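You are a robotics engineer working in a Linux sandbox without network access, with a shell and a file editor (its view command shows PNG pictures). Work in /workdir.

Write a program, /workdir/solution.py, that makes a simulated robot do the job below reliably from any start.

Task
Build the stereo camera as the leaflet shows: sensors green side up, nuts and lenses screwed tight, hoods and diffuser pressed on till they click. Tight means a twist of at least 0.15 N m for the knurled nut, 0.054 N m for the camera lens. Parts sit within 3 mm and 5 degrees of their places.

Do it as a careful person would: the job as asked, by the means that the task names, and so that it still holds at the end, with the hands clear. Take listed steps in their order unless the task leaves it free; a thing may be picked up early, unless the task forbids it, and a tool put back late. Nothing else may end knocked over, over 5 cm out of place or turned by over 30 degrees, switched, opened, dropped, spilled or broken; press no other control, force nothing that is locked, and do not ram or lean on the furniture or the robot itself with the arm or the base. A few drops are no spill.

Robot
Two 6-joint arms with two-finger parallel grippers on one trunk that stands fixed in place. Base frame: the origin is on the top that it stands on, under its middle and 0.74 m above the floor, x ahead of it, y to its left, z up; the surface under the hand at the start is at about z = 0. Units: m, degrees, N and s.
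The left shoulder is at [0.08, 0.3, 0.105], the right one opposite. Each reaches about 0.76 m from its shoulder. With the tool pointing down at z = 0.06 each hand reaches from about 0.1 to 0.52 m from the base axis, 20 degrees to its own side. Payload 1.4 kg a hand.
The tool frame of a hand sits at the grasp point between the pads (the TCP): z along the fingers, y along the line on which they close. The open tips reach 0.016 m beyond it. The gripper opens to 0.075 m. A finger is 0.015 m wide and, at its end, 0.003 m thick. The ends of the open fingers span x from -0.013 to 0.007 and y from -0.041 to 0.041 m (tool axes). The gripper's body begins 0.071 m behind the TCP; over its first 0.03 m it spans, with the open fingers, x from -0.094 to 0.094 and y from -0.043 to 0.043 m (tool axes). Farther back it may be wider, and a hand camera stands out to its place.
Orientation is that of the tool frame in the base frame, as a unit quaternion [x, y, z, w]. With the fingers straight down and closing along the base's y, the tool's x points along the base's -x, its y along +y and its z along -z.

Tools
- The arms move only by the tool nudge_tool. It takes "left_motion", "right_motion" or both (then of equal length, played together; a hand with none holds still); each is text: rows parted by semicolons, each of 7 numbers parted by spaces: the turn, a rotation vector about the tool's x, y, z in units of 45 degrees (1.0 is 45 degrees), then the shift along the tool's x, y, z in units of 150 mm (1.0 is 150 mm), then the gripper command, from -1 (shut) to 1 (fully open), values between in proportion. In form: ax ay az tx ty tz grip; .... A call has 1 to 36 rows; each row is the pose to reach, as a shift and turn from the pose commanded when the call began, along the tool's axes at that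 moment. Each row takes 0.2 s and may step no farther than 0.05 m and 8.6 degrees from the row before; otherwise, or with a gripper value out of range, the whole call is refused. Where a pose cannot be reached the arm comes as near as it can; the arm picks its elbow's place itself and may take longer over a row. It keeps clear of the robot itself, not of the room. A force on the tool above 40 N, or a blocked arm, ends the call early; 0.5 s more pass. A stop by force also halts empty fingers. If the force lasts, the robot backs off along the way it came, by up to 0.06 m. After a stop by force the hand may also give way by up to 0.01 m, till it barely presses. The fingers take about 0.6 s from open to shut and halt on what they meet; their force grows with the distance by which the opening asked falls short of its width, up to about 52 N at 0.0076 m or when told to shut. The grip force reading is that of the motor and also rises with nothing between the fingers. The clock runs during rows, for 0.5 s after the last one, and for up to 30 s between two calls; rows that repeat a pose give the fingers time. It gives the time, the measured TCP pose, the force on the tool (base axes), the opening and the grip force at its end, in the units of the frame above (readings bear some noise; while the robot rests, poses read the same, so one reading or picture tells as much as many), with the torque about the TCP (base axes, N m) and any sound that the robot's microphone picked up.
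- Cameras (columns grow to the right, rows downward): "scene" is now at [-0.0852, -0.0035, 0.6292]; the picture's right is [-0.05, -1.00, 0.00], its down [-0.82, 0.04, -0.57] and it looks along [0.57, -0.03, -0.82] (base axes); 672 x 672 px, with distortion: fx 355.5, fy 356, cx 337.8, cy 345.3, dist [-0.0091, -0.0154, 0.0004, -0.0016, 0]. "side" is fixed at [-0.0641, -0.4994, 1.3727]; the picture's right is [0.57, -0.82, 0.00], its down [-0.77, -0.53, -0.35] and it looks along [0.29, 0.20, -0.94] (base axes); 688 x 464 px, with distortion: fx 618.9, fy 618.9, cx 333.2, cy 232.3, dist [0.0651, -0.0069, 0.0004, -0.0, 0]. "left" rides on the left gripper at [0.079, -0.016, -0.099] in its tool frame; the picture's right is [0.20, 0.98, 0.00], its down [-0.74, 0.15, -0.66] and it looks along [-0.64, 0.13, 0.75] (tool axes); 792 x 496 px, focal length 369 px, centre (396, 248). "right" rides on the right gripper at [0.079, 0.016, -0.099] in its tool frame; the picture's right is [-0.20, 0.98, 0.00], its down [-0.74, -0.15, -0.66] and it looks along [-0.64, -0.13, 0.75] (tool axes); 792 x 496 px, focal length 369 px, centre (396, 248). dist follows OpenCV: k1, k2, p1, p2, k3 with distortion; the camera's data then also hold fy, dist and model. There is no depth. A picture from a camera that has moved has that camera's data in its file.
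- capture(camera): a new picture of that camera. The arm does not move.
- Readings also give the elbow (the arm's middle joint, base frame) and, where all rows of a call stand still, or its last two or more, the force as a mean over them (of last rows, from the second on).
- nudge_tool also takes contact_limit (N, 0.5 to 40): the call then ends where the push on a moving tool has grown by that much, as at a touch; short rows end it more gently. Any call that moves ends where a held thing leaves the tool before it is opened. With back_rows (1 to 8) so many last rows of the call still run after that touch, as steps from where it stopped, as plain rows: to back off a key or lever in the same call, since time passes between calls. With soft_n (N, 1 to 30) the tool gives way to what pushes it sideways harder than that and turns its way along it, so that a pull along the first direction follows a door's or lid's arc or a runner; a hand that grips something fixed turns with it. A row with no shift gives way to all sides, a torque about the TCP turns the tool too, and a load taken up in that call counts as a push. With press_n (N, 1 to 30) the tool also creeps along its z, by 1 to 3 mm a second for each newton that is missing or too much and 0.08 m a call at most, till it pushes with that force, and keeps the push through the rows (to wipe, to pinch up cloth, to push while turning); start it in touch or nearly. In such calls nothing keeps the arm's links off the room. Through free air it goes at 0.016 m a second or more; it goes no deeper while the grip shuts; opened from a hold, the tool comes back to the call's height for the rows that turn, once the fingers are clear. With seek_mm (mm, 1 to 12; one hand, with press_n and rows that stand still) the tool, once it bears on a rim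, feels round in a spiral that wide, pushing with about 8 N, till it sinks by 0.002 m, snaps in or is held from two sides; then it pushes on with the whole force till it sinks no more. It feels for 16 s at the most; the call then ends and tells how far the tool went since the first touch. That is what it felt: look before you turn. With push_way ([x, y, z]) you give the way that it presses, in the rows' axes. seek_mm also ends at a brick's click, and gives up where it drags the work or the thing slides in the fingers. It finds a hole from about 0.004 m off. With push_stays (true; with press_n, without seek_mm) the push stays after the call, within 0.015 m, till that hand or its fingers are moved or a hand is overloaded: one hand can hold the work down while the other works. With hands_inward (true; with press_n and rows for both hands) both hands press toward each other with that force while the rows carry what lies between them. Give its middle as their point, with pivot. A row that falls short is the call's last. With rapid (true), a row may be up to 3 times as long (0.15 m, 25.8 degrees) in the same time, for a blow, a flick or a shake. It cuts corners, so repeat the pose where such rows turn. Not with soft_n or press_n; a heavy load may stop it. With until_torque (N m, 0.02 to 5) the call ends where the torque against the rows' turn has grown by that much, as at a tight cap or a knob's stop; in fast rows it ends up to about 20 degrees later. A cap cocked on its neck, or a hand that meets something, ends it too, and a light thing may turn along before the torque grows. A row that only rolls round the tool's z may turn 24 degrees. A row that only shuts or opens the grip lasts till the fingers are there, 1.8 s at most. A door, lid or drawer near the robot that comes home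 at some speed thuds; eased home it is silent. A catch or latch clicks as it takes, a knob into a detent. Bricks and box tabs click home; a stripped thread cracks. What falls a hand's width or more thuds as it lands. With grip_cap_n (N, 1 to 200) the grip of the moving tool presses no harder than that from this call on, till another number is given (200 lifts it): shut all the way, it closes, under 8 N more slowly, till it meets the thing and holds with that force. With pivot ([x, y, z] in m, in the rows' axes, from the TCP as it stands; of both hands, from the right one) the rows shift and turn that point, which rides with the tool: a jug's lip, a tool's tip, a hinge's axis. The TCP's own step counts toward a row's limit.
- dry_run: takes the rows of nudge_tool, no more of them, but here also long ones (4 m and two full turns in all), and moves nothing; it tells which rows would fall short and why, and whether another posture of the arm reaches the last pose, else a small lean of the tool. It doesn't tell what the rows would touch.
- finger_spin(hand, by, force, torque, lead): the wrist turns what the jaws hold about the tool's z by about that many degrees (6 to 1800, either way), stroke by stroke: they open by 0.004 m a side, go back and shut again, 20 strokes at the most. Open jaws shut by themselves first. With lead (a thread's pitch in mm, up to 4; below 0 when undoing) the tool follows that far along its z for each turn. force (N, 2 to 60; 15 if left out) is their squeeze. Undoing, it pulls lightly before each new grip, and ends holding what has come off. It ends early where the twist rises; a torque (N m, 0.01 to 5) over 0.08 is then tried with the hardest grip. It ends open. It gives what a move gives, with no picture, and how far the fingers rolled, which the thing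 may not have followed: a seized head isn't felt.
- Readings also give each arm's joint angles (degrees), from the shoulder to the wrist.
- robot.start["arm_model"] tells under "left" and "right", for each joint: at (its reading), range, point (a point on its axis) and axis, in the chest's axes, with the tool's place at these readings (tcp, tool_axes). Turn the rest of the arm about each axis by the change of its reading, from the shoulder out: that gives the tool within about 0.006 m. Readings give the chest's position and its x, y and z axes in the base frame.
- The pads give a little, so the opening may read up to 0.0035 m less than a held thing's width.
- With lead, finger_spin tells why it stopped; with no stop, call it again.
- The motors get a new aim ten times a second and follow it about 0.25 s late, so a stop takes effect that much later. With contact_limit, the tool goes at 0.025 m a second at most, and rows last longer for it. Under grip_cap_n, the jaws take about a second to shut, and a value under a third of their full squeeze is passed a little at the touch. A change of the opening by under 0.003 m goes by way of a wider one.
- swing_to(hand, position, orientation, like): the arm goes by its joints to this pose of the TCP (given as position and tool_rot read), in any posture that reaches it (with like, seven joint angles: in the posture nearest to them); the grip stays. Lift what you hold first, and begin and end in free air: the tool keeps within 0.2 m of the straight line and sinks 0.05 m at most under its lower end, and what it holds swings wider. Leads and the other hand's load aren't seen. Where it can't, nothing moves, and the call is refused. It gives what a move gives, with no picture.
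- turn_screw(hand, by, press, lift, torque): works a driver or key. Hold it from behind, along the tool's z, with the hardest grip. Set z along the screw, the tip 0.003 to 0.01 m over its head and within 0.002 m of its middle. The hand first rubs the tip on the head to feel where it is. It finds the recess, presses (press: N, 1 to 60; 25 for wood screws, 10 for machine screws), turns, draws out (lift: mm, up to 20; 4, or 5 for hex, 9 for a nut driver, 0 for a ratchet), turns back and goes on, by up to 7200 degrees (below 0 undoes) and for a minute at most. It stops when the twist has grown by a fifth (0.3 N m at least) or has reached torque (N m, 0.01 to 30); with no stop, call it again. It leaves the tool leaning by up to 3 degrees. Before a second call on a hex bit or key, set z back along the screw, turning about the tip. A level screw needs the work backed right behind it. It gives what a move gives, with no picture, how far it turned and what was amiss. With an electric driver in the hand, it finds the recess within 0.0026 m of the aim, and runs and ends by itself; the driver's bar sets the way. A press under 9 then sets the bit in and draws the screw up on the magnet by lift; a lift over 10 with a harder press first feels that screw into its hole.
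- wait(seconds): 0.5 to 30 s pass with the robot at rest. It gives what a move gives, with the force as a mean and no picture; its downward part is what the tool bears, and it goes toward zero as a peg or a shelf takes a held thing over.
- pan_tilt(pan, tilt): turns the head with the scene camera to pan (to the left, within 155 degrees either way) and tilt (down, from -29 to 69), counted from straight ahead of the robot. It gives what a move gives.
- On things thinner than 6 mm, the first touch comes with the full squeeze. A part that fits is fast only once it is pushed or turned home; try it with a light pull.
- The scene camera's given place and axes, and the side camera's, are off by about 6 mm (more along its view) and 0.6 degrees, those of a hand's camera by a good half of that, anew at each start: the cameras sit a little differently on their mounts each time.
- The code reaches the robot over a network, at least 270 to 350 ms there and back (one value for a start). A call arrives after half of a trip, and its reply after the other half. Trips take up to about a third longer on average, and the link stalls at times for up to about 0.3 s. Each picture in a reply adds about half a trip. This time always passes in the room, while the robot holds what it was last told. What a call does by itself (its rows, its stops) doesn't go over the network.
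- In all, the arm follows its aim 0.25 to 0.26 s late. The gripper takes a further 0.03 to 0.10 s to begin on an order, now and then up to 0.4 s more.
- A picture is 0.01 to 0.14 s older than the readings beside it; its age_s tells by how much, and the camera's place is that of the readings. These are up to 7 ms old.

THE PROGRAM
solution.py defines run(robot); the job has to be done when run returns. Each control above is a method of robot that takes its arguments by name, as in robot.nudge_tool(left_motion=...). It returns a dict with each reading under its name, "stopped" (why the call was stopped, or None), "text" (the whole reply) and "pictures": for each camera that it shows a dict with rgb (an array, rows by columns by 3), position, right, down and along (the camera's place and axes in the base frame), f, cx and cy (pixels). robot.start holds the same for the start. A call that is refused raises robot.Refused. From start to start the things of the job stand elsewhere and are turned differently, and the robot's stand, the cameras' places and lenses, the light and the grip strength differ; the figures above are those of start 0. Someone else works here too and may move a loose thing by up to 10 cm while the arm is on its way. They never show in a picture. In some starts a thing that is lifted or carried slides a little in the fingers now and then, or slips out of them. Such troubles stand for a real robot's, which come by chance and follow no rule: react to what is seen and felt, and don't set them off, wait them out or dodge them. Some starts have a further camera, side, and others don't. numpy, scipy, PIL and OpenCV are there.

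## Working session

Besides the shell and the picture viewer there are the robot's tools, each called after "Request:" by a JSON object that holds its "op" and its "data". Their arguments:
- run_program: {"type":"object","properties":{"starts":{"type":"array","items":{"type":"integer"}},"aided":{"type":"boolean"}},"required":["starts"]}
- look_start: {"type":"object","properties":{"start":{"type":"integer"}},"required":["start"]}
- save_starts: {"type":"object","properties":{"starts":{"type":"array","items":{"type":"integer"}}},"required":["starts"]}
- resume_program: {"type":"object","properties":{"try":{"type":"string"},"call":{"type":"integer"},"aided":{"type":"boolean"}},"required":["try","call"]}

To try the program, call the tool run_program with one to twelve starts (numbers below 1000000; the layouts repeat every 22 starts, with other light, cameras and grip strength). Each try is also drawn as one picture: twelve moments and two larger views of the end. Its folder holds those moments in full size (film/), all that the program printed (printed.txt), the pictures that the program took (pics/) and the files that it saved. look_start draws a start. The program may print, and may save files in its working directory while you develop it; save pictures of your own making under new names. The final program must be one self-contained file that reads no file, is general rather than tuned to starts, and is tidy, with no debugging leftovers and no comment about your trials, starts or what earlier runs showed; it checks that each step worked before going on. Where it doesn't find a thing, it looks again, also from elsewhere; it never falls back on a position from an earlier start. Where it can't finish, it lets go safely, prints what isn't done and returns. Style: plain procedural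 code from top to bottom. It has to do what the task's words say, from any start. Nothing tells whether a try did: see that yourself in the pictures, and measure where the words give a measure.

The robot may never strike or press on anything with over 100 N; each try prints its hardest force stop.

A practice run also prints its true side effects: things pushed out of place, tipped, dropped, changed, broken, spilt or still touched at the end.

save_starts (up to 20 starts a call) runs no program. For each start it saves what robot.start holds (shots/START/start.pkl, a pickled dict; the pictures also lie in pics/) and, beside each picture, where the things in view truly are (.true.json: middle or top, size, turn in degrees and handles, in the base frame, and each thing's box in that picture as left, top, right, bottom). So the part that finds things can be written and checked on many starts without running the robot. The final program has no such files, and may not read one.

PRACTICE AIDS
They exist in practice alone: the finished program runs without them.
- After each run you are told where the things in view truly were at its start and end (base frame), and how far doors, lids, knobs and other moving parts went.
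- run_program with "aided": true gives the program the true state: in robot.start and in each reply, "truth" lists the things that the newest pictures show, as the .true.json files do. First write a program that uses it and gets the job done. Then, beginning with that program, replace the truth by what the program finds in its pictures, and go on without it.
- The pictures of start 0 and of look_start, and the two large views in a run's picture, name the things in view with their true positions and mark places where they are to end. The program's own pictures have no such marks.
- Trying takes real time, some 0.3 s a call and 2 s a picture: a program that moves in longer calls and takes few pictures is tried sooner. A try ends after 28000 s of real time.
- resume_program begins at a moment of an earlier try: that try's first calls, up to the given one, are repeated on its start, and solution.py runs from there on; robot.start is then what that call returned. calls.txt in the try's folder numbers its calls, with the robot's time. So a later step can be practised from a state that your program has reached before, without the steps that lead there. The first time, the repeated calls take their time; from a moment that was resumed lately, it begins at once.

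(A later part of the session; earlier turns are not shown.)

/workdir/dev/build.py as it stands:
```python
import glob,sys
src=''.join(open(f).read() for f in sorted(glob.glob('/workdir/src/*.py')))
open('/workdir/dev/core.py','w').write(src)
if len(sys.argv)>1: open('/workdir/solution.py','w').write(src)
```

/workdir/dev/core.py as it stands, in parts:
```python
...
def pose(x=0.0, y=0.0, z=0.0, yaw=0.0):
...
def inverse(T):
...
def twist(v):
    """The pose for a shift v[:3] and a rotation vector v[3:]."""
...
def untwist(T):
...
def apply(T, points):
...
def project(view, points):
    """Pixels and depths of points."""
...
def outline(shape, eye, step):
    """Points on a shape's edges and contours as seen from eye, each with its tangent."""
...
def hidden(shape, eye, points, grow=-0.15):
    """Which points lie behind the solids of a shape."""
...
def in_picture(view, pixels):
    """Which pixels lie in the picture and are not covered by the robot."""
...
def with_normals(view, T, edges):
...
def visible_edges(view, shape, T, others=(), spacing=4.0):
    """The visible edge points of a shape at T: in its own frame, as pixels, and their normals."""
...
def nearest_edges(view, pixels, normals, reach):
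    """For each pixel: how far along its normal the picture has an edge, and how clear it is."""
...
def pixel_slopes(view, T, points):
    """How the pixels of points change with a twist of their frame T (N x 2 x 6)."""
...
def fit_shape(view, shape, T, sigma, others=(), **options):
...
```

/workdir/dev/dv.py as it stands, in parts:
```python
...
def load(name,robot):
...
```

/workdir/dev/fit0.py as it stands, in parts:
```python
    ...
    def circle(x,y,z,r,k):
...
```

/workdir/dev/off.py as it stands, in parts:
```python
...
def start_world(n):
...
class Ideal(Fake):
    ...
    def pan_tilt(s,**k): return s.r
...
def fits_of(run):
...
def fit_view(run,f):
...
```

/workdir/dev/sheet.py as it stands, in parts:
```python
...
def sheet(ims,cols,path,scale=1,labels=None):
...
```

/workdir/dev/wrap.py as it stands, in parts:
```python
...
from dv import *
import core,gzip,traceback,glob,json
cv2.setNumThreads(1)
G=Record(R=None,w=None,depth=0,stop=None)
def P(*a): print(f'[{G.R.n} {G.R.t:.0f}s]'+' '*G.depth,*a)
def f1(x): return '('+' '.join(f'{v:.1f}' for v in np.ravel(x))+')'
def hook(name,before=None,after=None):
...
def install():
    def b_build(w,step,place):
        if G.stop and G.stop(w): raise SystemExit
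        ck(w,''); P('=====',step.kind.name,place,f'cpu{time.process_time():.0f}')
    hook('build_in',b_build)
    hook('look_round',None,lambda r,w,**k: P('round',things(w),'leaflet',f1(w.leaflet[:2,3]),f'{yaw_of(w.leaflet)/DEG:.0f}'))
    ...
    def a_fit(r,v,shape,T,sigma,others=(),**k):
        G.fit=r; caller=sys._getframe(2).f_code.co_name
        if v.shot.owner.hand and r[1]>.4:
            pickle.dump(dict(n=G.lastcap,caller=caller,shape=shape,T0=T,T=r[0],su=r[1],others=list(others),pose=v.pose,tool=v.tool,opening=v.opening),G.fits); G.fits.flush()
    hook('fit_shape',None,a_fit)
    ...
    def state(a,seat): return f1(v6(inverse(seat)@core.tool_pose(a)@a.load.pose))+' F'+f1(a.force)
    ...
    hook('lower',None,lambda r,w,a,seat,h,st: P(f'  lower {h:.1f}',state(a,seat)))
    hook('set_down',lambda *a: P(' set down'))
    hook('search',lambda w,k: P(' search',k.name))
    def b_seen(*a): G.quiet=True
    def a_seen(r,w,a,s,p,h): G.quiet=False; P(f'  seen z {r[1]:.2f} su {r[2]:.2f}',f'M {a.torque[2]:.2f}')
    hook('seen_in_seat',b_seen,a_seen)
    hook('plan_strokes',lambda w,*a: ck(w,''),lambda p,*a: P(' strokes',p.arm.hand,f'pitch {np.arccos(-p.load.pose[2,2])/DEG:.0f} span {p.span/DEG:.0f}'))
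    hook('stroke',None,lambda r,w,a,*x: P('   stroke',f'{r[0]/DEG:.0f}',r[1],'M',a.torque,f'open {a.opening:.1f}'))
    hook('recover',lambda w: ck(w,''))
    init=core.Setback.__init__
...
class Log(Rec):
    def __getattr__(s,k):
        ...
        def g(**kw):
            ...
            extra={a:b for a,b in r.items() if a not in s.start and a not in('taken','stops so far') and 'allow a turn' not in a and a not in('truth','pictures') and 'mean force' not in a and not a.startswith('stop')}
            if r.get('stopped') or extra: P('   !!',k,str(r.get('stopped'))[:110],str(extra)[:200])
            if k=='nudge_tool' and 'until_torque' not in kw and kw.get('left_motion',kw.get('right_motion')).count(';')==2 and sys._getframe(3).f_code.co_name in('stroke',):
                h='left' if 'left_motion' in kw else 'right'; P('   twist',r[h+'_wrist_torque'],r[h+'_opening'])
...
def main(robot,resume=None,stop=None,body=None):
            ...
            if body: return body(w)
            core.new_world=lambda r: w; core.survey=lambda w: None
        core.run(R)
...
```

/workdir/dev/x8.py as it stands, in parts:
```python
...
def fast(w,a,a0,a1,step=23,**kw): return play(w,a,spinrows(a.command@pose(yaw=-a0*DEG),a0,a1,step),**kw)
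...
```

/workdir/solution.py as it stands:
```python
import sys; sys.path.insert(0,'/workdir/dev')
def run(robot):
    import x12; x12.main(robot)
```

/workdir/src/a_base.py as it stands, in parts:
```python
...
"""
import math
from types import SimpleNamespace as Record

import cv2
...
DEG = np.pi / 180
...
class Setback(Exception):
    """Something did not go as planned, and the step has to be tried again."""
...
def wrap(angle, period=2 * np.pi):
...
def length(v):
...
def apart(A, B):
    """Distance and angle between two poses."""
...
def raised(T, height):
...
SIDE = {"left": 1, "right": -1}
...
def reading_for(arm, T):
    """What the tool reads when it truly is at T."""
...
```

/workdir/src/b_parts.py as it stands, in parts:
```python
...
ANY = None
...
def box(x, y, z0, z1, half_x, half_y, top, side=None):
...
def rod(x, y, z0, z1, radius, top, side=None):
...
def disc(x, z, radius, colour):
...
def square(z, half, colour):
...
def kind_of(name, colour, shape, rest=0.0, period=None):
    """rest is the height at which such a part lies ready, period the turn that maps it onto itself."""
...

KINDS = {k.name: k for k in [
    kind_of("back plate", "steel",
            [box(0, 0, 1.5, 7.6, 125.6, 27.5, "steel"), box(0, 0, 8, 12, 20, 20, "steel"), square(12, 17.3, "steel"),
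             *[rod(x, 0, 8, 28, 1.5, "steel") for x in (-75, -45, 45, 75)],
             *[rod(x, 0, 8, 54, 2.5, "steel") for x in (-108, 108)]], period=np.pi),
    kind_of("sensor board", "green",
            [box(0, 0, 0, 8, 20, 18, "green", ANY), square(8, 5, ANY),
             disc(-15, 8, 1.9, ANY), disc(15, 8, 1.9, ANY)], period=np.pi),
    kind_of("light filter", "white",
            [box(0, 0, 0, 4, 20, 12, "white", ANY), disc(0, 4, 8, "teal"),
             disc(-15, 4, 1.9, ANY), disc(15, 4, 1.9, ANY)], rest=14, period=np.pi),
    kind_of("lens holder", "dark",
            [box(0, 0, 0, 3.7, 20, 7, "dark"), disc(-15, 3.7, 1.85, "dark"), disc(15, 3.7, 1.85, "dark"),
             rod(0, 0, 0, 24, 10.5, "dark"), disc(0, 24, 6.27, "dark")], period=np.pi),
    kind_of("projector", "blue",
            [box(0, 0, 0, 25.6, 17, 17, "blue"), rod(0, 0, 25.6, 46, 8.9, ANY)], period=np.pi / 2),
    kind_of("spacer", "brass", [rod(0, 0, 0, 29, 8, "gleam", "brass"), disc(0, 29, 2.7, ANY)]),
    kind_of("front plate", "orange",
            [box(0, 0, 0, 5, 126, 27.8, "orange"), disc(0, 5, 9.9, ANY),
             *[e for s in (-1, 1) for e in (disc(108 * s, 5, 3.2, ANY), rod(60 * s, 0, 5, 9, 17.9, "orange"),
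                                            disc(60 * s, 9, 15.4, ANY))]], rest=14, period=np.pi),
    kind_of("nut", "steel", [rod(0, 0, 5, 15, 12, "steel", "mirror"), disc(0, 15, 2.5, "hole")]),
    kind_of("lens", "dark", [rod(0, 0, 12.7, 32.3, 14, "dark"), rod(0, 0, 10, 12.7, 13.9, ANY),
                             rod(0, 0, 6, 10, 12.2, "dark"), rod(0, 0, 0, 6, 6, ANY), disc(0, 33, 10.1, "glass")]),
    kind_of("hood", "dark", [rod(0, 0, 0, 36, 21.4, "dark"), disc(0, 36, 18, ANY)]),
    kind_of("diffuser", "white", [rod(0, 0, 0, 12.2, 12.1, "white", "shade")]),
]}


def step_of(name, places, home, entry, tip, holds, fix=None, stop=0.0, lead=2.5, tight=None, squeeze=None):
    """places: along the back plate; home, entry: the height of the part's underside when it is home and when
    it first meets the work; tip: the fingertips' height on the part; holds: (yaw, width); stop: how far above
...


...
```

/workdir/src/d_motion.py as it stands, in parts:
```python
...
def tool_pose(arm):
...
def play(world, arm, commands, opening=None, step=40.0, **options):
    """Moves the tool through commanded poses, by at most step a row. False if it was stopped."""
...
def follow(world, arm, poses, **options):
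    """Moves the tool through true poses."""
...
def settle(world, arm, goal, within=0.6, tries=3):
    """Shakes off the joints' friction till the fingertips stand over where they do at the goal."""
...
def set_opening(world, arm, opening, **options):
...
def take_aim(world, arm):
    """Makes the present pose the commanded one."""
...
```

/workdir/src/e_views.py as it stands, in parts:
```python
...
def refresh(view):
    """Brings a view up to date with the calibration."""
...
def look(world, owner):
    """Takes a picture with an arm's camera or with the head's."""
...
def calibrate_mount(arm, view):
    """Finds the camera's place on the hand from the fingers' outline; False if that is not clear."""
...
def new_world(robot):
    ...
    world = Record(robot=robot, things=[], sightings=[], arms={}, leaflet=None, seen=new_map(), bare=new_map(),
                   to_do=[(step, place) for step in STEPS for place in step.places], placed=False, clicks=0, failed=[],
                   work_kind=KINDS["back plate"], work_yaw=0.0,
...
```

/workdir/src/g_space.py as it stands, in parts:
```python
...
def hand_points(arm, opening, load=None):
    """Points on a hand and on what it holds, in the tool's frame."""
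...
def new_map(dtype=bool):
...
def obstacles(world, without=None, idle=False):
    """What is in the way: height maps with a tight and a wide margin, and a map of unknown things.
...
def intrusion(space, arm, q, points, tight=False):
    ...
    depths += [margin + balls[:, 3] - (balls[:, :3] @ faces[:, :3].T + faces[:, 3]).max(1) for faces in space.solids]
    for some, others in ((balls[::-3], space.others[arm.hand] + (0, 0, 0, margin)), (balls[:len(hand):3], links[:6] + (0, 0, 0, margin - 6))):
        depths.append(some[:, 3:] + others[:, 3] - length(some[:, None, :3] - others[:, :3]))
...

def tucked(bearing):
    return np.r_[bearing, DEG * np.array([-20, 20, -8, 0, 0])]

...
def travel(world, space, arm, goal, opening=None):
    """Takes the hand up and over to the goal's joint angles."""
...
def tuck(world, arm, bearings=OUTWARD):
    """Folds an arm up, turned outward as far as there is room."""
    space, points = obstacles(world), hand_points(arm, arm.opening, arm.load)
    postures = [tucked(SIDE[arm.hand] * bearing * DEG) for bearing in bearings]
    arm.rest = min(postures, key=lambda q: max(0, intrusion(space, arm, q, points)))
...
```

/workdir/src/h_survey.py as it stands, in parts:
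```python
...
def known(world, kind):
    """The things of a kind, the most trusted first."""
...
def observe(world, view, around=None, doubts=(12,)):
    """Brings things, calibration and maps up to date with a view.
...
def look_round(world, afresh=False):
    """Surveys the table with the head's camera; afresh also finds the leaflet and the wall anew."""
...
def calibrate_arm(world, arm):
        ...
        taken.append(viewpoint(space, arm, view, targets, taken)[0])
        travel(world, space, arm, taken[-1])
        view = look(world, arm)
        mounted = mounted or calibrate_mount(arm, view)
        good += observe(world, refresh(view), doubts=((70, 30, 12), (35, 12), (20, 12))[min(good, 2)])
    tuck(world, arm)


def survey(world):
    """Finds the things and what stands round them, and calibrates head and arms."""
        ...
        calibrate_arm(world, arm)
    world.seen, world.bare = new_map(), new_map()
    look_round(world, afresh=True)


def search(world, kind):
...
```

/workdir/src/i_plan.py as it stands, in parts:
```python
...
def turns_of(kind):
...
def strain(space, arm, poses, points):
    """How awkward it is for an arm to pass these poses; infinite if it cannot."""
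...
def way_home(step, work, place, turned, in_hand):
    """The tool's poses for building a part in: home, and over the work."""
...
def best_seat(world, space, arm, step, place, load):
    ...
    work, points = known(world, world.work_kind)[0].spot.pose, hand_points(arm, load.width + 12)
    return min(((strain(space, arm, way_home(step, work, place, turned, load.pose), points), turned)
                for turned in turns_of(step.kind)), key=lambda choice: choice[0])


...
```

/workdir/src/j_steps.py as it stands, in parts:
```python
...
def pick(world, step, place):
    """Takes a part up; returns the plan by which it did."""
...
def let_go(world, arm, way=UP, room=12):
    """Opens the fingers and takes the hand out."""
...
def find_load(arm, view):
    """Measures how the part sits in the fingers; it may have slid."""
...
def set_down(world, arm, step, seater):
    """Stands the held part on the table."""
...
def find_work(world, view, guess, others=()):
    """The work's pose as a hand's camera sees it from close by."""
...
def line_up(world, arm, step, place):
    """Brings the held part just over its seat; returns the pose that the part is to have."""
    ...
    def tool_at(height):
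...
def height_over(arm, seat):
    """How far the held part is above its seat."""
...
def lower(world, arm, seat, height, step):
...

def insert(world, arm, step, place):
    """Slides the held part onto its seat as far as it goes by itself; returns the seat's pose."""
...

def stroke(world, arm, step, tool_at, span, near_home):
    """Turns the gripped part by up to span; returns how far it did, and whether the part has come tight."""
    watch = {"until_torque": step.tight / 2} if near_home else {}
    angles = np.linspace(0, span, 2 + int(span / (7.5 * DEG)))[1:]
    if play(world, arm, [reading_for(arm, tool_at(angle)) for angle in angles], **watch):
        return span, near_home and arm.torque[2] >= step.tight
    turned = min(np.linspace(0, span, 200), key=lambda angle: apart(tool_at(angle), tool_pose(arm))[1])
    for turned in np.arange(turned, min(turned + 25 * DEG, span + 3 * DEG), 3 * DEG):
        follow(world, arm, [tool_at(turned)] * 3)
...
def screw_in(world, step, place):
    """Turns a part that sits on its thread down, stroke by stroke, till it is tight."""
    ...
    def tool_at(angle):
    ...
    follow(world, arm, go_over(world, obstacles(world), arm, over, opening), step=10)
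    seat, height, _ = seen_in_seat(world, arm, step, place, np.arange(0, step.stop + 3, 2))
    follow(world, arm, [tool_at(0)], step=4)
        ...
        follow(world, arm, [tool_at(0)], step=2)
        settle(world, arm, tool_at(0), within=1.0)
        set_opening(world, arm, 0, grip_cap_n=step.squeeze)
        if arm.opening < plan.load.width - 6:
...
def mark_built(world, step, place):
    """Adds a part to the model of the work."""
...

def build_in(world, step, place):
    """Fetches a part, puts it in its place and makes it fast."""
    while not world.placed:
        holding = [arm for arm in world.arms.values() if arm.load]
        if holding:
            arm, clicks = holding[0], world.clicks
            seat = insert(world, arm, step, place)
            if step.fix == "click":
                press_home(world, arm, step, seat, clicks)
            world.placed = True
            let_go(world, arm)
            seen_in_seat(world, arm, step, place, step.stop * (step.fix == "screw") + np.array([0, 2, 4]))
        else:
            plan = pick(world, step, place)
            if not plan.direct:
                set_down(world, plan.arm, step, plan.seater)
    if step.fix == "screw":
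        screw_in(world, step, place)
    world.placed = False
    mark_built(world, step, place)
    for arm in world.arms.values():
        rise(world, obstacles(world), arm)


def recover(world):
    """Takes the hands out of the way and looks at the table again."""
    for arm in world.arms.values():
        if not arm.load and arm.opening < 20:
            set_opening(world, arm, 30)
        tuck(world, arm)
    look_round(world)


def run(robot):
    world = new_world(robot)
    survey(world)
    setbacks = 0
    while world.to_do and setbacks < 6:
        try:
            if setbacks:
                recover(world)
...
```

```bash
cd /workdir/dev; cat > t_ref.py <<'E'
"""refines the parts' dimensions on recorded fits"""
from off import *
import scipy.sparse as sp, scipy.sparse.linalg as spl
order=[(s,p) for s in STEPS for p in s.places]
def key(k,i):
    e=KINDS[k].shape[i]; j=next(j for j,o in enumerate(KINDS[k].shape) if (o.kind,abs(o.x),o.a,o.z0,o.z1)==(e.kind,abs(e.x),e.a,e.z0,e.z1) ); return k,j
KEY={(k,i):key(k,i) for k in KINDS for i in range(len(KINDS[k].shape))}
P0={(kk,f):getattr(KINDS[kk[0]].shape[kk[1]],f) for kk in set(KEY.values()) for f in('a','b','z0','z1')}; P=dict(P0); OFF={}
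def build(run,parts):
    sh=[];tag=[]
    for m,(k,x,z) in enumerate(parts):
        o=OFF.get((run,m),np.zeros(2)) if m else np.zeros(2)
        for i,e in enumerate(KINDS[k].shape):
            kk=KEY[k,i]; a=P[kk,'a']; z1=P[kk,'z1']
            sh.append(Record(kind=e.kind,x=e.x+x+o[0],y=o[1],a=a,b=P[kk,'b'] if e.kind=='box' else a,z1=z1+z,z0=(z1 if e.z0==e.z1 else P[kk,'z0'])+z)); tag.append((kk,m))
    return sh,tag
def parts_of(f):
    e=f['shape'][0]; k=min(KINDS.values(),key=lambda k:abs(k.shape[0].a-e.a)+abs(k.shape[0].z1-e.z1)+abs(k.shape[0].b-e.b)).name
    if k!='back plate': return [(k,0,0)]
    built=sorted({(round(e.x),round(e.z0,1),round(e.a)) for e in f['shape']}); out=[(k,0,0)]
    n=f.get('built')
    if n is None:
        n=0; c=9
        while c<len(f['shape']): c+=OLD[order[n][0].kind.name]; n+=1
    return out+[(s.kind.name,p,s.home) for s,p in order[:n]]
OLD={'sensor board':4,'light filter':4,'lens holder':5,'projector':2,'spacer':2,'front plate':8,'nut':2,'lens':5,'hood':2,'diffuser':1}
obs=[]
for run in sys.argv[1:]:
    best={}
    for f in fits_of(run):
        if f['su']>.65 and f['caller'] in('find_work','find_load','pick','fitted'):
            k=f['n'],f['shape'][0].a
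            if f['su']>best.get(k,{'su':0})['su']: best[k]=f
    fs=list(best.values()); cnt={}
    for f in fs:
        p=parts_of(f); cnt[len(p),p[0]]=cnt.get((len(p),p[0]),0)+1
        if cnt[len(p),p[0]]>(14 if len(p)==1 else 5): continue
        v=fit_view(run,f); del v.rgb; v.smooth=v.smooth.astype(np.float16); obs.append(Record(run=run,f=f,v=v,parts=p,T=f['T']))
print(len(obs))
names=sorted(P); col={n:i for i,n in enumerate(names)}
for it,reach in enumerate((2.5,2,2,1.5,1.5,1.5)):
    offs=sorted({(o.run,m) for o in obs for m in range(1,len(o.parts))}); oc={k:len(names)+2*i for i,k in enumerate(offs)}; N=len(names)+2*len(offs)
    H=np.zeros((N,N)); g=np.zeros(N); keep=[]; stat={}
    for o in obs:
        v=Record(**{**vars(o.v),'smooth':o.v.smooth.astype(np.float32)}); sh,tag=build(o.run,o.parts); eye=v.pose[:3,3]; oe=apply(inverse(o.T),eye)
        es=[outline([e],oe,3*max(project(v,o.T[:3,3])[1],120)/v.f) for e in sh]; idx=np.concatenate([[i]*len(e) for i,e in enumerate(es)]); E=np.vstack(es)
        px,d=project(v,apply(o.T,E[:,:3])); ok=in_picture(v,px)&(d>30); E,idx=E[ok],idx[ok]; ok=~hidden(sh,oe,E[:,:3])
        for s_,U in o.f['others']: ok&=~hidden(s_,apply(inverse(U),eye),apply(inverse(U)@o.T,E[:,:3]))
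        E,idx=E[ok],idx[ok]; pts,px,nr=with_normals(v,o.T,E); r,cl=nearest_edges(v,px,nr,reach)
        J=np.einsum('ni,nij->nj',nr,pixel_slopes(v,o.T,pts)); K=np.zeros((len(r),N)); wt=cl/(1+(r/(.4*reach))**2)*.5
        for i in set(idx):
            e=sh[i]; kk,m=tag[i]; s=idx==i; p=pts[s]; j=J[s]
            if e.kind=='box': K[s,col[kk,'a']]=j[:,0]*(p[:,0]-e.x)/e.a; K[s,col[kk,'b']]=j[:,1]*(p[:,1]-e.y)/e.b
            else: K[s,col[kk,'a']]=(j[:,0]*(p[:,0]-e.x)+j[:,1]*(p[:,1]-e.y))/e.a
            t=(p[:,2]-e.z0)/(e.z1-e.z0) if e.z1>e.z0 else 1+0*p[:,2]; K[s,col[kk,'z1']]=j[:,2]*t; K[s,col[kk,'z0']]=j[:,2]*(1-t)
            if m: K[s,oc[o.run,m]:oc[o.run,m]+2]=j[:,:2]
            st=stat.setdefault(kk,[0,0]); st[0]+=s.sum(); st[1]+=((abs(r[s])<.8)&(cl[s]>.25)).sum()
        pr=np.diag(np.array([5,5,5,1*DEG,1*DEG,2*DEG])**-2.); A=np.linalg.inv(J.T@(J*wt[:,None])+pr); B=J.T@(K*wt[:,None]); b=J.T@(wt*r)-pr@untwist(inverse(o.f['T'])@o.T)
        H+=K.T@(K*wt[:,None])-B.T@A@B; g+=K.T@(wt*r)-B.T@A@b; keep.append((A,B,b))
    sig=np.array([.6]*len(names)+[.25]*(2*len(offs))); cur=np.array([P[n]-P0[n] for n in names]+[x for k in offs for x in OFF.get(k,(0,0))])
    for n in names:
        if n==(('back plate',7),'z0') or n==(('sensor board',1),'z1') or (n[0][0]!='back plate' and n[0][1]==0 and n[1]=='z1' and 0): sig[col[n]]=.03
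    C=np.linalg.inv(H+np.diag(sig**-2)); x=C@(g-cur/sig**2)
    for n in names: P[n]+=x[col[n]]
    for k in offs: OFF[k]=OFF.get(k,np.zeros(2))+x[oc[k]:oc[k]+2]
    for o,(A,B,b) in zip(obs,keep): o.T=o.T@twist(A@(b-B@x))
for kk in sorted(set(KEY.values())):
    e=KINDS[kk[0]].shape[kk[1]]; st=stat.get(kk,(0,0))
    print(kk,e.kind,abs(e.x),' '.join(f'{f}:{P0[kk,f]}>{P[kk,f]:.2f}' for f in('a','b','z0','z1') if C[col[kk,f],col[kk,f]]<.06),f'n={st[0]} su={st[1]/max(1,st[0]):.2f}')
print({k[0][-2:]+str(k[1]):v.round(1).tolist() for k,v in OFF.items() if k[1]==10})
E
time python t_ref.py 023_start3 023_start13
```

```text
255
('back plate', 0) box 0 a:125.6>125.27 b:27.5>27.15 z0:1.5>1.01 z1:7.6>7.42 n=27422 su=0.83
('back plate', 1) box 0 a:20>19.55 b:20>19.46 z0:8>6.95 z1:12>12.56 n=7088 su=0.58
('back plate', 2) box 0  n=0 su=0.00
('back plate', 3) rod 75 a:1.5>1.42 n=820 su=0.76
('back plate', 4) rod 45 a:1.5>1.38 n=1209 su=0.66
('back plate', 7) rod 108 a:2.5>2.42 z0:8>8.00 n=5051 su=0.86
('diffuser', 0) rod 0 a:12.1>12.14 n=286 su=0.99
('front plate', 0) box 0 a:126>125.82 b:27.8>27.79 z0:0>0.19 z1:5>5.06 n=19793 su=0.94
('front plate', 1) rod 0 a:9.9>9.93 z1:5>5.14 n=1698 su=0.95
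('front plate', 2) rod 108 a:3.2>3.02 z1:5>4.97 n=549 su=0.86
('front plate', 3) rod 60 a:17.9>17.96 z0:5>5.45 z1:9>9.21 n=8267 su=0.75
('front plate', 4) rod 60 a:15.4>15.33 z1:9>9.40 n=4607 su=0.87
('hood', 0) rod 0 a:21.4>21.45 z0:0>0.48 z1:36>36.29 n=2491 su=0.98
('hood', 1) rod 0 a:18>18.03 z1:36>36.40 n=1167 su=0.90
('lens', 0) rod 0 a:14>13.66 z1:32.3>32.50 n=1101 su=0.71
('lens', 1) rod 0 a:13.9>13.82 z0:10>10.38 z1:12.7>14.07 n=1270 su=0.89
('lens', 2) rod 0  n=134 su=0.91
('lens', 3) rod 0  n=0 su=0.00
('lens', 4) rod 0 a:10.1>10.17 z1:33>33.09 n=713 su=0.93
('lens holder', 0) box 0 a:20>19.93 b:7>6.86 z0:0>0.16 z1:3.7>3.43 n=3009 su=0.92
('lens holder', 1) rod 15 a:1.85>2.03 z1:3.7>3.50 n=520 su=0.81
('lens holder', 3) rod 0 a:10.5>10.45 z0:0>-0.05 z1:24>23.74 n=4205 su=0.93
('lens holder', 4) rod 0 a:6.27>6.22 z1:24>23.84 n=1488 su=0.96
('light filter', 0) box 0 a:20>20.06 b:12>12.00 z0:0>0.09 z1:4>3.40 n=6764 su=0.90
('light filter', 1) rod 0 a:8>7.92 z1:4>3.75 n=990 su=0.97
('light filter', 2) rod 15 a:1.9>1.86 z1:4>3.57 n=502 su=0.92
('nut', 0) rod 0 a:12>12.07 z0:5>5.34 z1:15>15.23 n=2760 su=0.86
('nut', 1) rod 0 a:2.5>2.67 z1:15>15.33 n=411 su=0.94
('projector', 0) box 0 a:17>17.01 b:17>17.10 z0:0>1.12 z1:25.6>26.15 n=2167 su=0.94
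('projector', 1) rod 0 a:8.9>8.84 z1:46>45.39 n=2914 su=0.61
('sensor board', 0) box 0 a:20>19.91 b:18>17.88 z0:0>0.46 z1:8>7.53 n=11269 su=0.90
('sensor board', 1) box 0 a:5>5.50 b:5>4.50 z1:8>7.99 n=581 su=0.97
('sensor board', 2) rod 15 a:1.9>1.87 z1:8>7.63 n=432 su=0.81
('spacer', 0) rod 0 a:8>7.89 z0:0>0.09 z1:29>29.34 n=1432 su=0.95
('spacer', 1) rod 0 a:2.7>2.80 z1:29>29.40 n=280 su=0.88
{'1310': [-0.4, -0.1], 't310': [-0.1, -0.0]}
real	0m25.080s
user	0m41.194s
sys	0m1.176s
```

```bash
cd /workdir/dev; cat > t_z.py <<'E'
from off import *
ims=[]
def zoom(run,caller,pick,point,size=130,z=4,which=None):
    fs=[f for f in fits_of(run) if f['caller']==caller and (which is None or abs(f['shape'][0].a-which)<.3)]; f=fs[pick]; v=fit_view(run,f)
    p=project(v,apply(f['T'],point))[0]; x,y=np.clip(p-size/2,0,(792-size,496-size)).astype(int)
    im=cv2.resize(v.rgb[y:y+size,x:x+size],None,fx=z,fy=z,interpolation=cv2.INTER_CUBIC); im=(255*(im/255.)**.7).astype(np.uint8)
    for u,w in visible_edges(v,f['shape'],f['T'],f['others'],6)[1]: cv2.circle(im,(int((u+.5-x)*z),int((w+.5-y)*z)),1,(255,0,255),-1)
    ims.append(im)
if __name__=='__main__':
    zoom('023_start3','find_work',1,(0,0,10)); zoom('023_start13','find_work',1,(-10,0,10)); zoom('023_start3','pick',12,(0,0,25),which=None)
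    zoom('023_start3','find_load',0,(0,0,25),which=17); zoom('023_start3','find_load',0,(0,0,18),which=14); zoom('023_start3','pick',0,(0,0,18),which=14)
    sheet(ims,3,'../view/c.png')
E
python t_z.py
```

```text
(no output)
```

View /workdir/view/c.png

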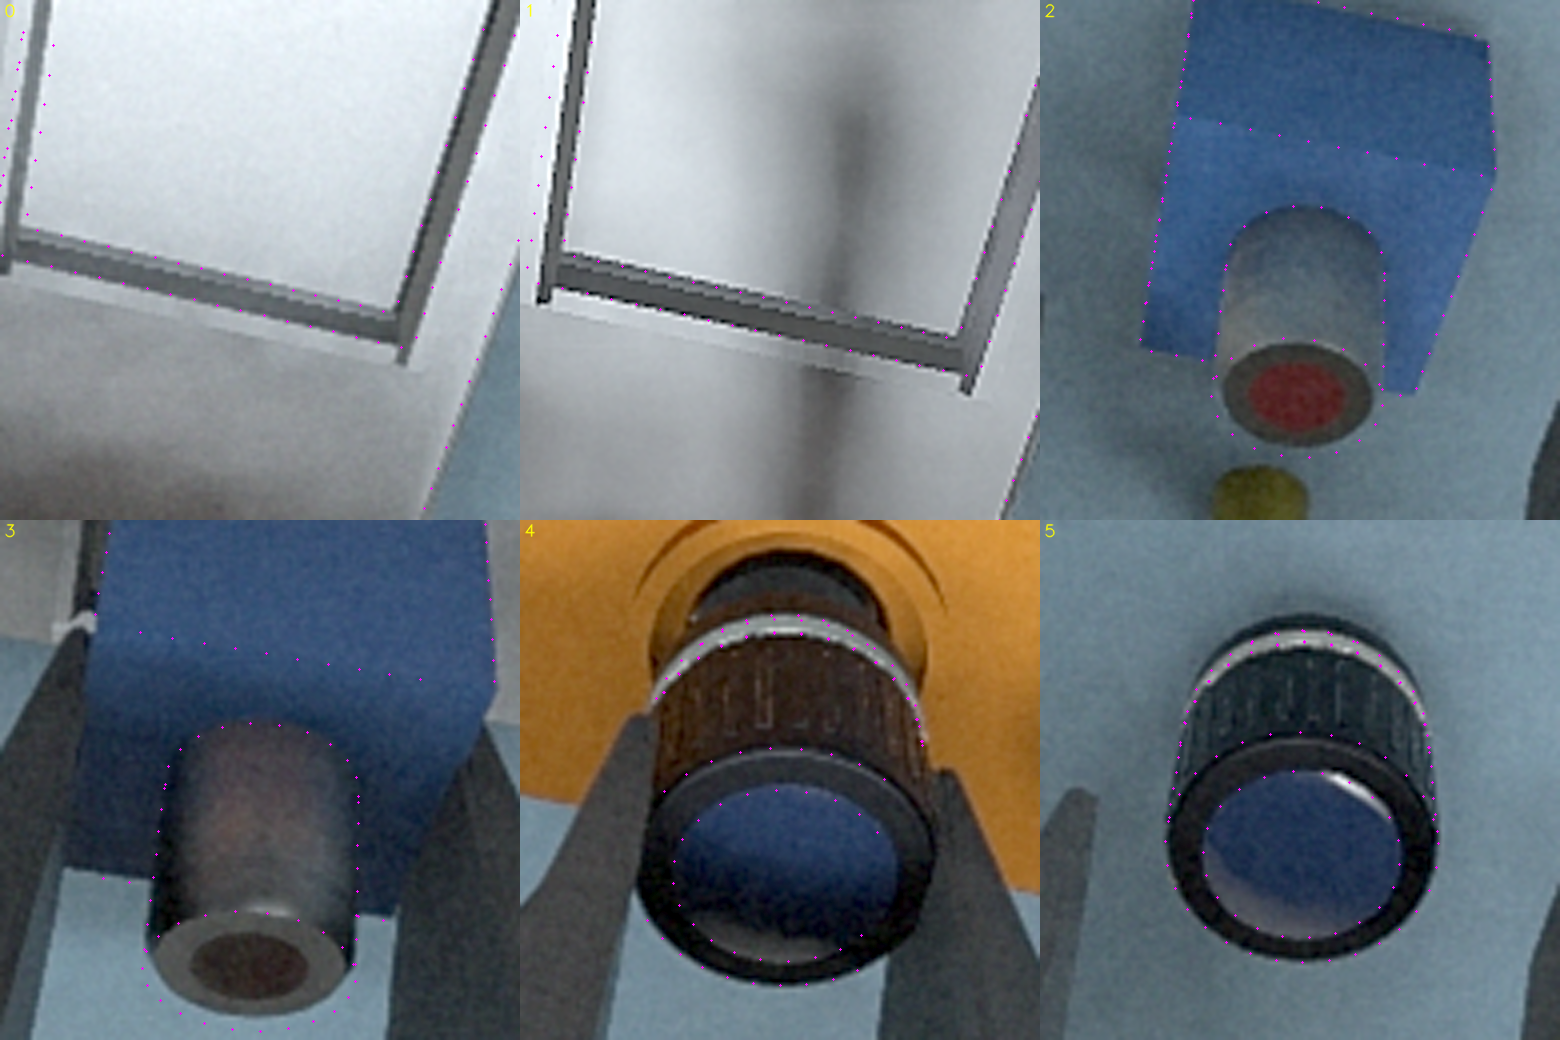

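```bash
cd /workdir; python - <<'E'
s=open('src/b_parts.py').read()
a=s.index('KINDS = {'); b=s.index('def step_of')
s=s[:a]+'''KINDS = {k.name: k for k in [
    kind_of("back plate", "steel",
            [box(0, 0, 1, 7.4, 125.3, 27.2, "steel"), square(10.4, 17.4, "steel"), square(12, 19, "steel"),
             *[rod(x, 0, 8, 28, 1.4, "steel") for x in (-75, -45, 45, 75)],
             *[rod(x, 0, 8, 54, 2.4, "steel") for x in (-108, 108)]], period=np.pi),
    kind_of("sensor board", "green",
            [box(0, 0, 0.4, 7.6, 19.9, 17.9, "green", ANY), box(0, 0, 8, 8, 5.5, 4.5, ANY),
             disc(-15, 7.7, 1.9, ANY), disc(15, 7.7, 1.9, ANY)], period=np.pi),
    kind_of("light filter", "white",
            [box(0, 0, 0.3, 3.6, 20, 12, "white", ANY), disc(0, 4, 7.9, "teal"),
             disc(-15, 3.8, 1.9, ANY), disc(15, 3.8, 1.9, ANY)], rest=14, period=np.pi),
    kind_of("lens holder", "dark",
            [box(0, 0, 0.3, 3.6, 19.9, 6.9, "dark"), disc(-15, 3.7, 2, "dark"), disc(15, 3.7, 2, "dark"),
             rod(0, 0, 0, 23.9, 10.45, "dark"), disc(0, 24, 6.2, "dark")], period=np.pi),
    kind_of("projector", "blue",
            [box(0, 0, 0.5, 25.8, 17, 17, "blue"), rod(0, 0, 25.8, 44.8, 8.9, ANY),
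             disc(0, 46, 7.8, ANY), disc(0, 46, 5, ANY)], period=np.pi / 2),
    kind_of("spacer", "brass", [rod(0, 0, 0, 29, 7.9, "gleam", "brass"), disc(0, 29, 2.8, ANY)]),
    kind_of("front plate", "orange",
            [box(0, 0, 0.1, 4.9, 125.8, 27.8, "orange"), disc(0, 5, 9.9, ANY),
             *[e for s in (-1, 1) for e in (disc(108 * s, 5, 3, ANY), rod(60 * s, 0, 5, 9, 17.95, "orange"),
                                            disc(60 * s, 9.1, 15.3, ANY))]], rest=14, period=np.pi),
    kind_of("nut", "steel", [rod(0, 0, 5.1, 15, 12, "steel", "mirror"), disc(0, 15, 2.65, "hole")]),
    kind_of("lens", "dark", [rod(0, 0, 13.8, 32.4, 13.7, "dark"), rod(0, 0, 10.3, 13.8, 13.8, ANY),
                             rod(0, 0, 6, 10, 12.2, "dark"), rod(0, 0, 0, 6, 6, ANY), disc(0, 33, 10.15, "glass")]),
    kind_of("hood", "dark", [rod(0, 0, 0.2, 36, 21.45, "dark"), disc(0, 36, 18, ANY)]),
    kind_of("diffuser", "white", [rod(0, 0, 0, 12.2, 12.1, "white", "shade")]),
]}


'''+s[b:]
open('src/b_parts.py','w').write(s)
E
python dev/build.py; cd dev; sed -i "s/abs(k.shape\[0\].z1-e.z1)+abs/abs(k.shape[0].z1-e.z1)+abs/; s/enumerate((2.5,2,2,1.5,1.5,1.5))/enumerate((3,2.5,2,2,1.5,1.5,1.5))/" t_ref.py; python t_ref.py 023_start3 023_start13
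```

```text
255
('back plate', 0) box 0 a:125.3>125.26 b:27.2>27.12 z0:1>0.97 z1:7.4>7.39 n=27335 su=0.83
('back plate', 1) box 0 a:17.4>17.51 b:17.4>17.23 z1:10.4>10.18 n=4011 su=0.67
('back plate', 2) box 0 a:19>18.89 b:19>19.20 z1:12>12.91 n=4712 su=0.58
('back plate', 3) rod 75 a:1.4>1.42 n=821 su=0.77
('back plate', 4) rod 45 a:1.4>1.32 n=1212 su=0.66
('back plate', 7) rod 108 a:2.4>2.43 z0:8>8.00 n=5056 su=0.87
('diffuser', 0) rod 0 a:12.1>12.14 n=286 su=0.99
('front plate', 0) box 0 a:125.8>125.84 b:27.8>27.80 z0:0.1>0.11 z1:4.9>4.94 n=19808 su=0.94
('front plate', 1) rod 0 a:9.9>9.93 z1:5>5.04 n=1692 su=0.95
('front plate', 2) rod 108 a:3>3.02 z1:5>4.86 n=548 su=0.87
('front plate', 3) rod 60 a:17.95>17.97 z0:5>5.35 z1:9>9.12 n=8268 su=0.75
('front plate', 4) rod 60 a:15.3>15.33 z1:9.1>9.31 n=4613 su=0.87
('hood', 0) rod 0 a:21.45>21.44 z0:0.2>0.41 z1:36>36.22 n=2490 su=0.98
('hood', 1) rod 0 a:18>18.02 z1:36>36.33 n=1167 su=0.90
('lens', 0) rod 0 a:13.7>13.48 z1:32.4>32.71 n=1094 su=0.76
('lens', 1) rod 0 a:13.8>13.65 z0:10.3>10.28 z1:13.8>13.99 n=1258 su=0.91
('lens', 2) rod 0  n=113 su=0.96
('lens', 3) rod 0  n=0 su=0.00
('lens', 4) rod 0 a:10.15>10.11 z1:33>33.19 n=707 su=0.97
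('lens holder', 0) box 0 a:19.9>19.92 b:6.9>6.85 z0:0.3>0.17 z1:3.6>3.43 n=3006 su=0.92
('lens holder', 1) rod 15 a:2>2.03 z1:3.7>3.49 n=527 su=0.79
('lens holder', 3) rod 0 a:10.45>10.44 z0:0>-0.05 z1:23.9>23.74 n=4207 su=0.93
('lens holder', 4) rod 0 a:6.2>6.21 z1:24>23.83 n=1488 su=0.96
('light filter', 0) box 0 a:20>20.06 b:12>11.99 z0:0.3>0.08 z1:3.6>3.38 n=6769 su=0.90
('light filter', 1) rod 0 a:7.9>7.92 z1:4>3.72 n=989 su=0.99
('light filter', 2) rod 15 a:1.9>1.86 z1:3.8>3.55 n=503 su=0.91
('nut', 0) rod 0 a:12>12.08 z0:5.1>5.27 z1:15>15.16 n=2757 su=0.87
('nut', 1) rod 0 a:2.65>2.67 z1:15>15.26 n=411 su=0.93
('projector', 0) box 0 a:17>17.02 b:17>17.05 z0:0.5>1.48 z1:25.8>26.20 n=2702 su=0.89
('projector', 1) rod 0 a:8.9>8.88 z0:25.8>26.21 z1:44.8>45.15 n=3311 su=0.68
('projector', 2) rod 0 a:7.8>7.97 z1:46>46.27 n=1698 su=0.88
('projector', 3) rod 0 a:5>4.92 z1:46>46.32 n=1036 su=0.93
('sensor board', 0) box 0 a:19.9>19.94 b:17.9>17.88 z0:0.4>0.45 z1:7.6>7.52 n=11301 su=0.90
('sensor board', 1) box 0 a:5.5>5.49 b:4.5>4.50 z1:8>7.99 n=579 su=0.97
('sensor board', 2) rod 15 a:1.9>1.86 z1:7.7>7.55 n=433 su=0.80
('spacer', 0) rod 0 a:7.9>7.88 z0:0>-0.12 z1:29>29.07 n=1434 su=0.95
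('spacer', 1) rod 0 a:2.8>2.80 z1:29>29.14 n=280 su=0.89
{'1310': [-0.3, -0.3], 't310': [-0.1, 0.0]}
```

```bash
cd /workdir; python - <<'E'
def sub(f,a,b,n=1):
    s=open(f).read(); assert a in s,(f,a); open(f,'w').write(s.replace(a,b) if n==0 else s.replace(a,b,n))
f='src/b_parts.py'
sub(f,'box(0, 0, 1, 7.4, 125.3, 27.2, "steel"), square(10.4, 17.4, "steel"), square(12, 19, "steel")','box(0, 0, 1, 7.4, 125.3, 27.1, "steel"), square(10.2, 17.4, "steel"), square(12.8, 19, "steel")')
sub(f,'rod(0, 0, 13.8, 32.4, 13.7, "dark"), rod(0, 0, 10.3, 13.8, 13.8, ANY)','rod(0, 0, 13.9, 32.6, 13.5, "dark"), rod(0, 0, 10.2, 13.9, 13.6, ANY)')
sub(f,'disc(0, 33, 10.15, "glass")','disc(0, 33, 10.1, "glass")'); sub(f,'disc(0, 46, 7.8, ANY)','disc(0, 46, 7.95, ANY)'); sub(f,'box(0, 0, 0.5, 25.8, 17, 17, "blue"), rod(0, 0, 25.8, 44.8,','box(0, 0, 0.7, 25.9, 17, 17, "blue"), rod(0, 0, 25.9, 44.9,')
f='src/g_space.py'
sub(f,'''def tucked(bearing):
    return np.r_[bearing, DEG * np.array([-20, 20, -8, 0, 0])]''','''def tucked(bearing, spread=0):
    return np.r_[bearing, DEG * np.array([spread - 20, 20 - 1.5 * spread, -8, 0, 0])]''')
sub(f,'''    postures = [tucked(SIDE[arm.hand] * bearing * DEG) for bearing in bearings]''','''    postures = [tucked(SIDE[arm.hand] * bearing * DEG, spread) for spread in (0, 15, 30) for bearing in bearings]''')
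sub(f,'(balls[:len(hand):3], links[:6] + (0, 0, 0, margin - 6))','(balls[:len(hand):3], links[:8] + (0, 0, 0, margin - 6))')
f='src/i_plan.py'
sub(f,'''    return min(((strain(space, arm, way_home(step, work, place, turned, load.pose), points), turned)
                for turned in turns_of(step.kind)), key=lambda choice: choice[0])
''','''    turns = turns_of(step.kind)
    strains = np.array([strain(space, arm, way_home(step, work, place, turned, load.pose), points) for turned in turns])
    if step.fix == "screw":
        strains += sum(0.25 * np.isinf(np.roll(strains, k)) for k in range(1, 9))
    return strains.min(), turns[strains.argmin()]
''')
f='src/h_survey.py'
sub(f,'''        travel(world, space, arm, taken[-1])
        view = look(world, arm)
        mounted = mounted or calibrate_mount(arm, view)
        good += observe(world, refresh(view), doubts=((70, 30, 12), (35, 12), (20, 12))[min(good, 2)])
    tuck(world, arm)
''','''        with suppress(Setback):
            travel(world, space, arm, taken[-1])
        view = look(world, arm)
        mounted = mounted or calibrate_mount(arm, view)
        good += observe(world, refresh(view), doubts=((70, 30, 12), (35, 12), (20, 12))[min(good, 2)])
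    tuck(world, arm)
''')
sub(f,'''    world.seen, world.bare = new_map(), new_map()
    look_round(world, afresh=True)
''','''    world.seen, world.bare = new_map(), new_map()
    look_round(world, afresh=True)
    world.surveyed = True
''')
sub('src/e_views.py','placed=False, clicks=0,','surveyed=False, placed=False, clicks=0,')
sub('src/a_base.py','import math\n','import math\nfrom contextlib import suppress\n')
f='src/j_steps.py'
s=open(f).read()
a=s.index('def insert'); b=s.index('def stroke(')
s=s[:a]+'''def feel_in(world, arm, seat):
    """Lets the robot feel round for the way in; returns the seat where the part has then got to."""
    play(world, arm, [arm.command] * 2, press_n=3, seek_mm=3, push_way=list(-arm.command[2, :3]))
    take_aim(world, arm)
    return pose(*(tool_pose(arm) @ arm.load.pose - seat)[:2, 3]) @ seat


def slide_in(world, arm, step, seat):
    """Slides the held part down as far as it goes by itself; returns the seat as felt, or None if it sticks."""
    lift = step.entry - step.home
    for depth, pace, enough in ((lift - 7, 1, lift - step.lead), (step.stop - 6, 3, step.stop + 2.5)):
        lower(world, arm, seat, depth, pace)
        if height_over(arm, seat) > enough:
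            felt = feel_in(world, arm, seat)
            if height_over(arm, seat) > enough or apart(felt, seat)[0] > 5:
                return None
            seat = felt
    return seat


def held_in_seat(world, arm, step, place):
    """Whether a picture shows the held part in its seat. Pictures tell less along the line of sight."""
    view = look(world, arm)
    T = find_load(arm, view)
    work = find_work(world, view, known(world, world.work_kind)[0].spot.pose, [(step.kind.shape, T)])
    off = T[:3, 3] - apply(work, (place, 0, step.home + step.stop * (step.fix == "screw")))
    sight = T[:3, 3] - view.pose[:3, 3]
    return length(np.cross(off, sight)) / length(sight) < 2.2 and length(off) < 5


def press_home(world, arm, seat, clicks):
    """Presses the held part down till it clicks."""
    for depth in (8, 12, 17, 24):
        if world.clicks == clicks:
            lower(world, arm, seat, -depth, 1.5)
    lower(world, arm, seat, -1, 4)


def start_thread(world, arm, step, seat):
    """Gives the held part a first turn, pressing lightly, so that its thread takes."""
    space, points = obstacles(world), hand_points(arm, arm.load.width + 12)
    poses = []
    for angle in np.arange(7.5, 121, 7.5) * DEG:
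        T = raised(seat, step.stop) @ pose(yaw=-angle) @ inverse(arm.load.pose)
        if strain(space, arm, [T], points) == np.inf:
            break
        poses.append(raised(T, -4))
    if poses:
        follow(world, arm, poses + [raised(poses[-1], 3)])


def insert(world, arm, step, place):
    """Puts the held part in its seat and lets go of it."""
    clicks = world.clicks
    for _ in range(4):
        seat = slide_in(world, arm, step, line_up(world, arm, step, place))
        if seat is None:
            continue
        if step.fix == "click":
            press_home(world, arm, seat, clicks)
        if step.fix == "screw":
            start_thread(world, arm, step, seat)
        if world.clicks > clicks if step.fix == "click" else held_in_seat(world, arm, step, place):
            world.placed = True
            return let_go(world, arm)
    raise Setback(f"the {step.kind.name} did not go in")


def seen_in_seat(world, arm, step, place, heights):
    """Looks at a part in its seat; returns the seat's pose and the part's height over it."""
    view, work = look(world, arm), known(world, world.work_kind)[0].spot.pose
    home = pose(place, 0, step.home)
    seat = find_work(world, view, work, [(step.kind.shape, raised(work @ home, np.mean(heights)))]) @ home
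    sigma = (0.3, 0.3, 3, 0.3 * DEG, 0.3 * DEG, DEG if step.kind.period else 1e-3)
    others = [(world.work_kind.shape, seat @ inverse(home))]
    T, support, _ = max((fit_shape(view, step.kind.shape, raised(seat, z), sigma, others) for z in heights),
                        key=lambda fit: fit[1])
    if support < 0.35:
        world.placed = False
        raise Setback(f"the {step.kind.name} is not in its seat")
    return seat, (inverse(seat) @ T)[2, 3]


'''+s[b:]
s=s.replace("seat, height, _ = seen_in_seat","seat, height = seen_in_seat")
s=s.replace('''    watch = {"until_torque": step.tight / 2} if near_home else {}
    angles = np.linspace(0, span, 2 + int(span / (7.5 * DEG)))[1:]
    if play(world, arm, [reading_for(arm, tool_at(angle)) for angle in angles], **watch):
        return span, near_home and arm.torque[2] >= step.tight''','''    angles = np.linspace(0, span, 2 + int(span / ((7.5 if near_home else 15) * DEG)))[1:]
    if play(world, arm, [reading_for(arm, tool_at(angle)) for angle in angles],
            until_torque=step.tight / 2, rapid=not near_home):
        return span, arm.torque[2] >= step.tight''')
s=s.replace("min(turned + 25 * DEG, span + 3 * DEG)","min(turned + 36 * DEG, span + 3 * DEG)")
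s=s.replace("        settle(world, arm, tool_at(0), within=1.0)\n","        settle(world, arm, tool_at(0), within=1.5)\n")
a=s.index('def build_in')
s=s[:a]+'''def build_in(world, step, place):
    """Fetches a part, puts it in its place and makes it fast."""
    while not world.placed:
        holding = [arm for arm in world.arms.values() if arm.load]
        if holding:
            insert(world, holding[0], step, place)
            if step.fix != "screw":
                seen_in_seat(world, holding[0], step, place, (0, 2))
        else:
            plan = pick(world, step, place)
            if not plan.direct:
                set_down(world, plan.arm, step, plan.seater)
    if step.fix == "screw":
        screw_in(world, step, place)
    world.placed = False
    mark_built(world, step, place)


def recover(world):
    """Takes the hands out of the way and looks at the table again."""
    for arm in world.arms.values():
        if not arm.load and arm.opening < 60:
            set_opening(world, arm, arm.opening + 12)
        tuck(world, arm)
    look_round(world)


def stand_down(world):
    """Sets down what a hand still holds, folds the arms up and turns the head to the work."""
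    for arm in world.arms.values():
        with suppress(Setback, world.robot.Refused):
            if arm.load:
                set_down(world, arm, world.to_do[0][0], arm)
        with suppress(Setback, world.robot.Refused):
            tuck(world, arm)
    for work in known(world, world.work_kind):
        world.robot.pan_tilt(pan=np.arctan2(work.spot.pose[1, 3], work.spot.pose[0, 3]) / DEG, tilt=58)


def run(robot):
    world, setbacks = new_world(robot), 0
    while world.to_do and setbacks < 6:
        try:
            if not world.surveyed:
                survey(world)
            elif setbacks:
                recover(world)
            build_in(world, *world.to_do[0])
            setbacks = 0
        except (Setback, robot.Refused) as setback:
            print("Setback:", setback)
            setbacks += 1
    stand_down(world)
    if world.to_do:
        print("Not done:", ", ".join(step.kind.name for step, _ in world.to_do))
    else:
        print("The camera is built.")
'''
open(f,'w').write(s)
f='dev/wrap.py'
sub(f,"P(f'  seen z {r[1]:.2f} su {r[2]:.2f}',f'M {a.torque[2]:.2f}')","P(f'  seen z {r[1]:.2f} su {max(G.sus):.2f}')")
sub(f,"def b_seen(*a): G.quiet=True","def b_seen(*a): G.quiet=True")
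sub(f,"G.fit=r; caller=","G.fit=r; G.sus=[] if shape[0].a>100 and len(shape)!=8 else getattr(G,'sus',[])+[r[1]]; caller=")
sub(f,"opening=v.opening),G.fits)","opening=v.opening,built=17-len(G.w.to_do) if G.w else 0),G.fits)")
sub(f,"        if G.stop and G.stop(w)","        G.w=w\n        if G.stop and G.stop(w)")
sub(f,"    hook('recover',","""    def b_held(*a): G.quiet=True
    def a_held(r,w,a,s,p):
        G.quiet=False; T=G.view.tool@a.load.pose; off=(inverse(G.work@pose(p,0,s.home+s.stop*(s.fix=='screw')))@T)[:3,3]; ray=G.work[:3,:3].T@(T-G.view.pose)[:3,3]; ray/=length(ray)
        P('  held',r,f1(off),f'along {off@ray:.1f} across {length(np.cross(off,ray)):.1f}')
    hook('held_in_seat',b_held,a_held)
    hook('feel_in',None,lambda r,w,a,seat: P('  felt',state(a,seat)))
    def a_work(r,w,v,*a): G.work=r; G.view=v
    hook('find_work',None,a_work)
    hook('recover',""")
sub(f,"if r.get('stopped') or extra: P(","if (r.get('stopped') or extra) and 'seek_mm' not in kw or 'gave up' in str(r.get('stopped')): P(")
sub(f,"core.new_world=lambda r: w; core.survey=lambda w: None","core.new_world=lambda r: w; w.surveyed=True")
sub(f,"f'cpu{time.process_time():.0f}')\n    hook('build_in'","f'cpu{time.process_time():.0f}',time.strftime('%H:%M'),f'{resource.getrusage(0).ru_maxrss//1024}MB')\n    hook('build_in'")
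sub(f,"import core,gzip","import resource,core,gzip")
sub(f,"s=s.replace" if 0 else "('stroke',)","('stroke',)")
E
python dev/build.py; cat > solution.py <<'E'
import sys
sys.path.insert(0, "/workdir/dev")
import wrap
def run(robot):
    wrap.main(robot)
E
cd dev; python - <<'E'
from off import *
import resource
w=start_world(13); v=look(w,w.head); observe(w,v,doubts=(35,12)); print(len(w.things),resource.getrusage(0).ru_maxrss//1024)
E
free -m
```

```text
14 130
               total        used        free      shared  buff/cache   available
Mem:            3984         365        3475          13         366        3619
Swap:              0           0           0
```

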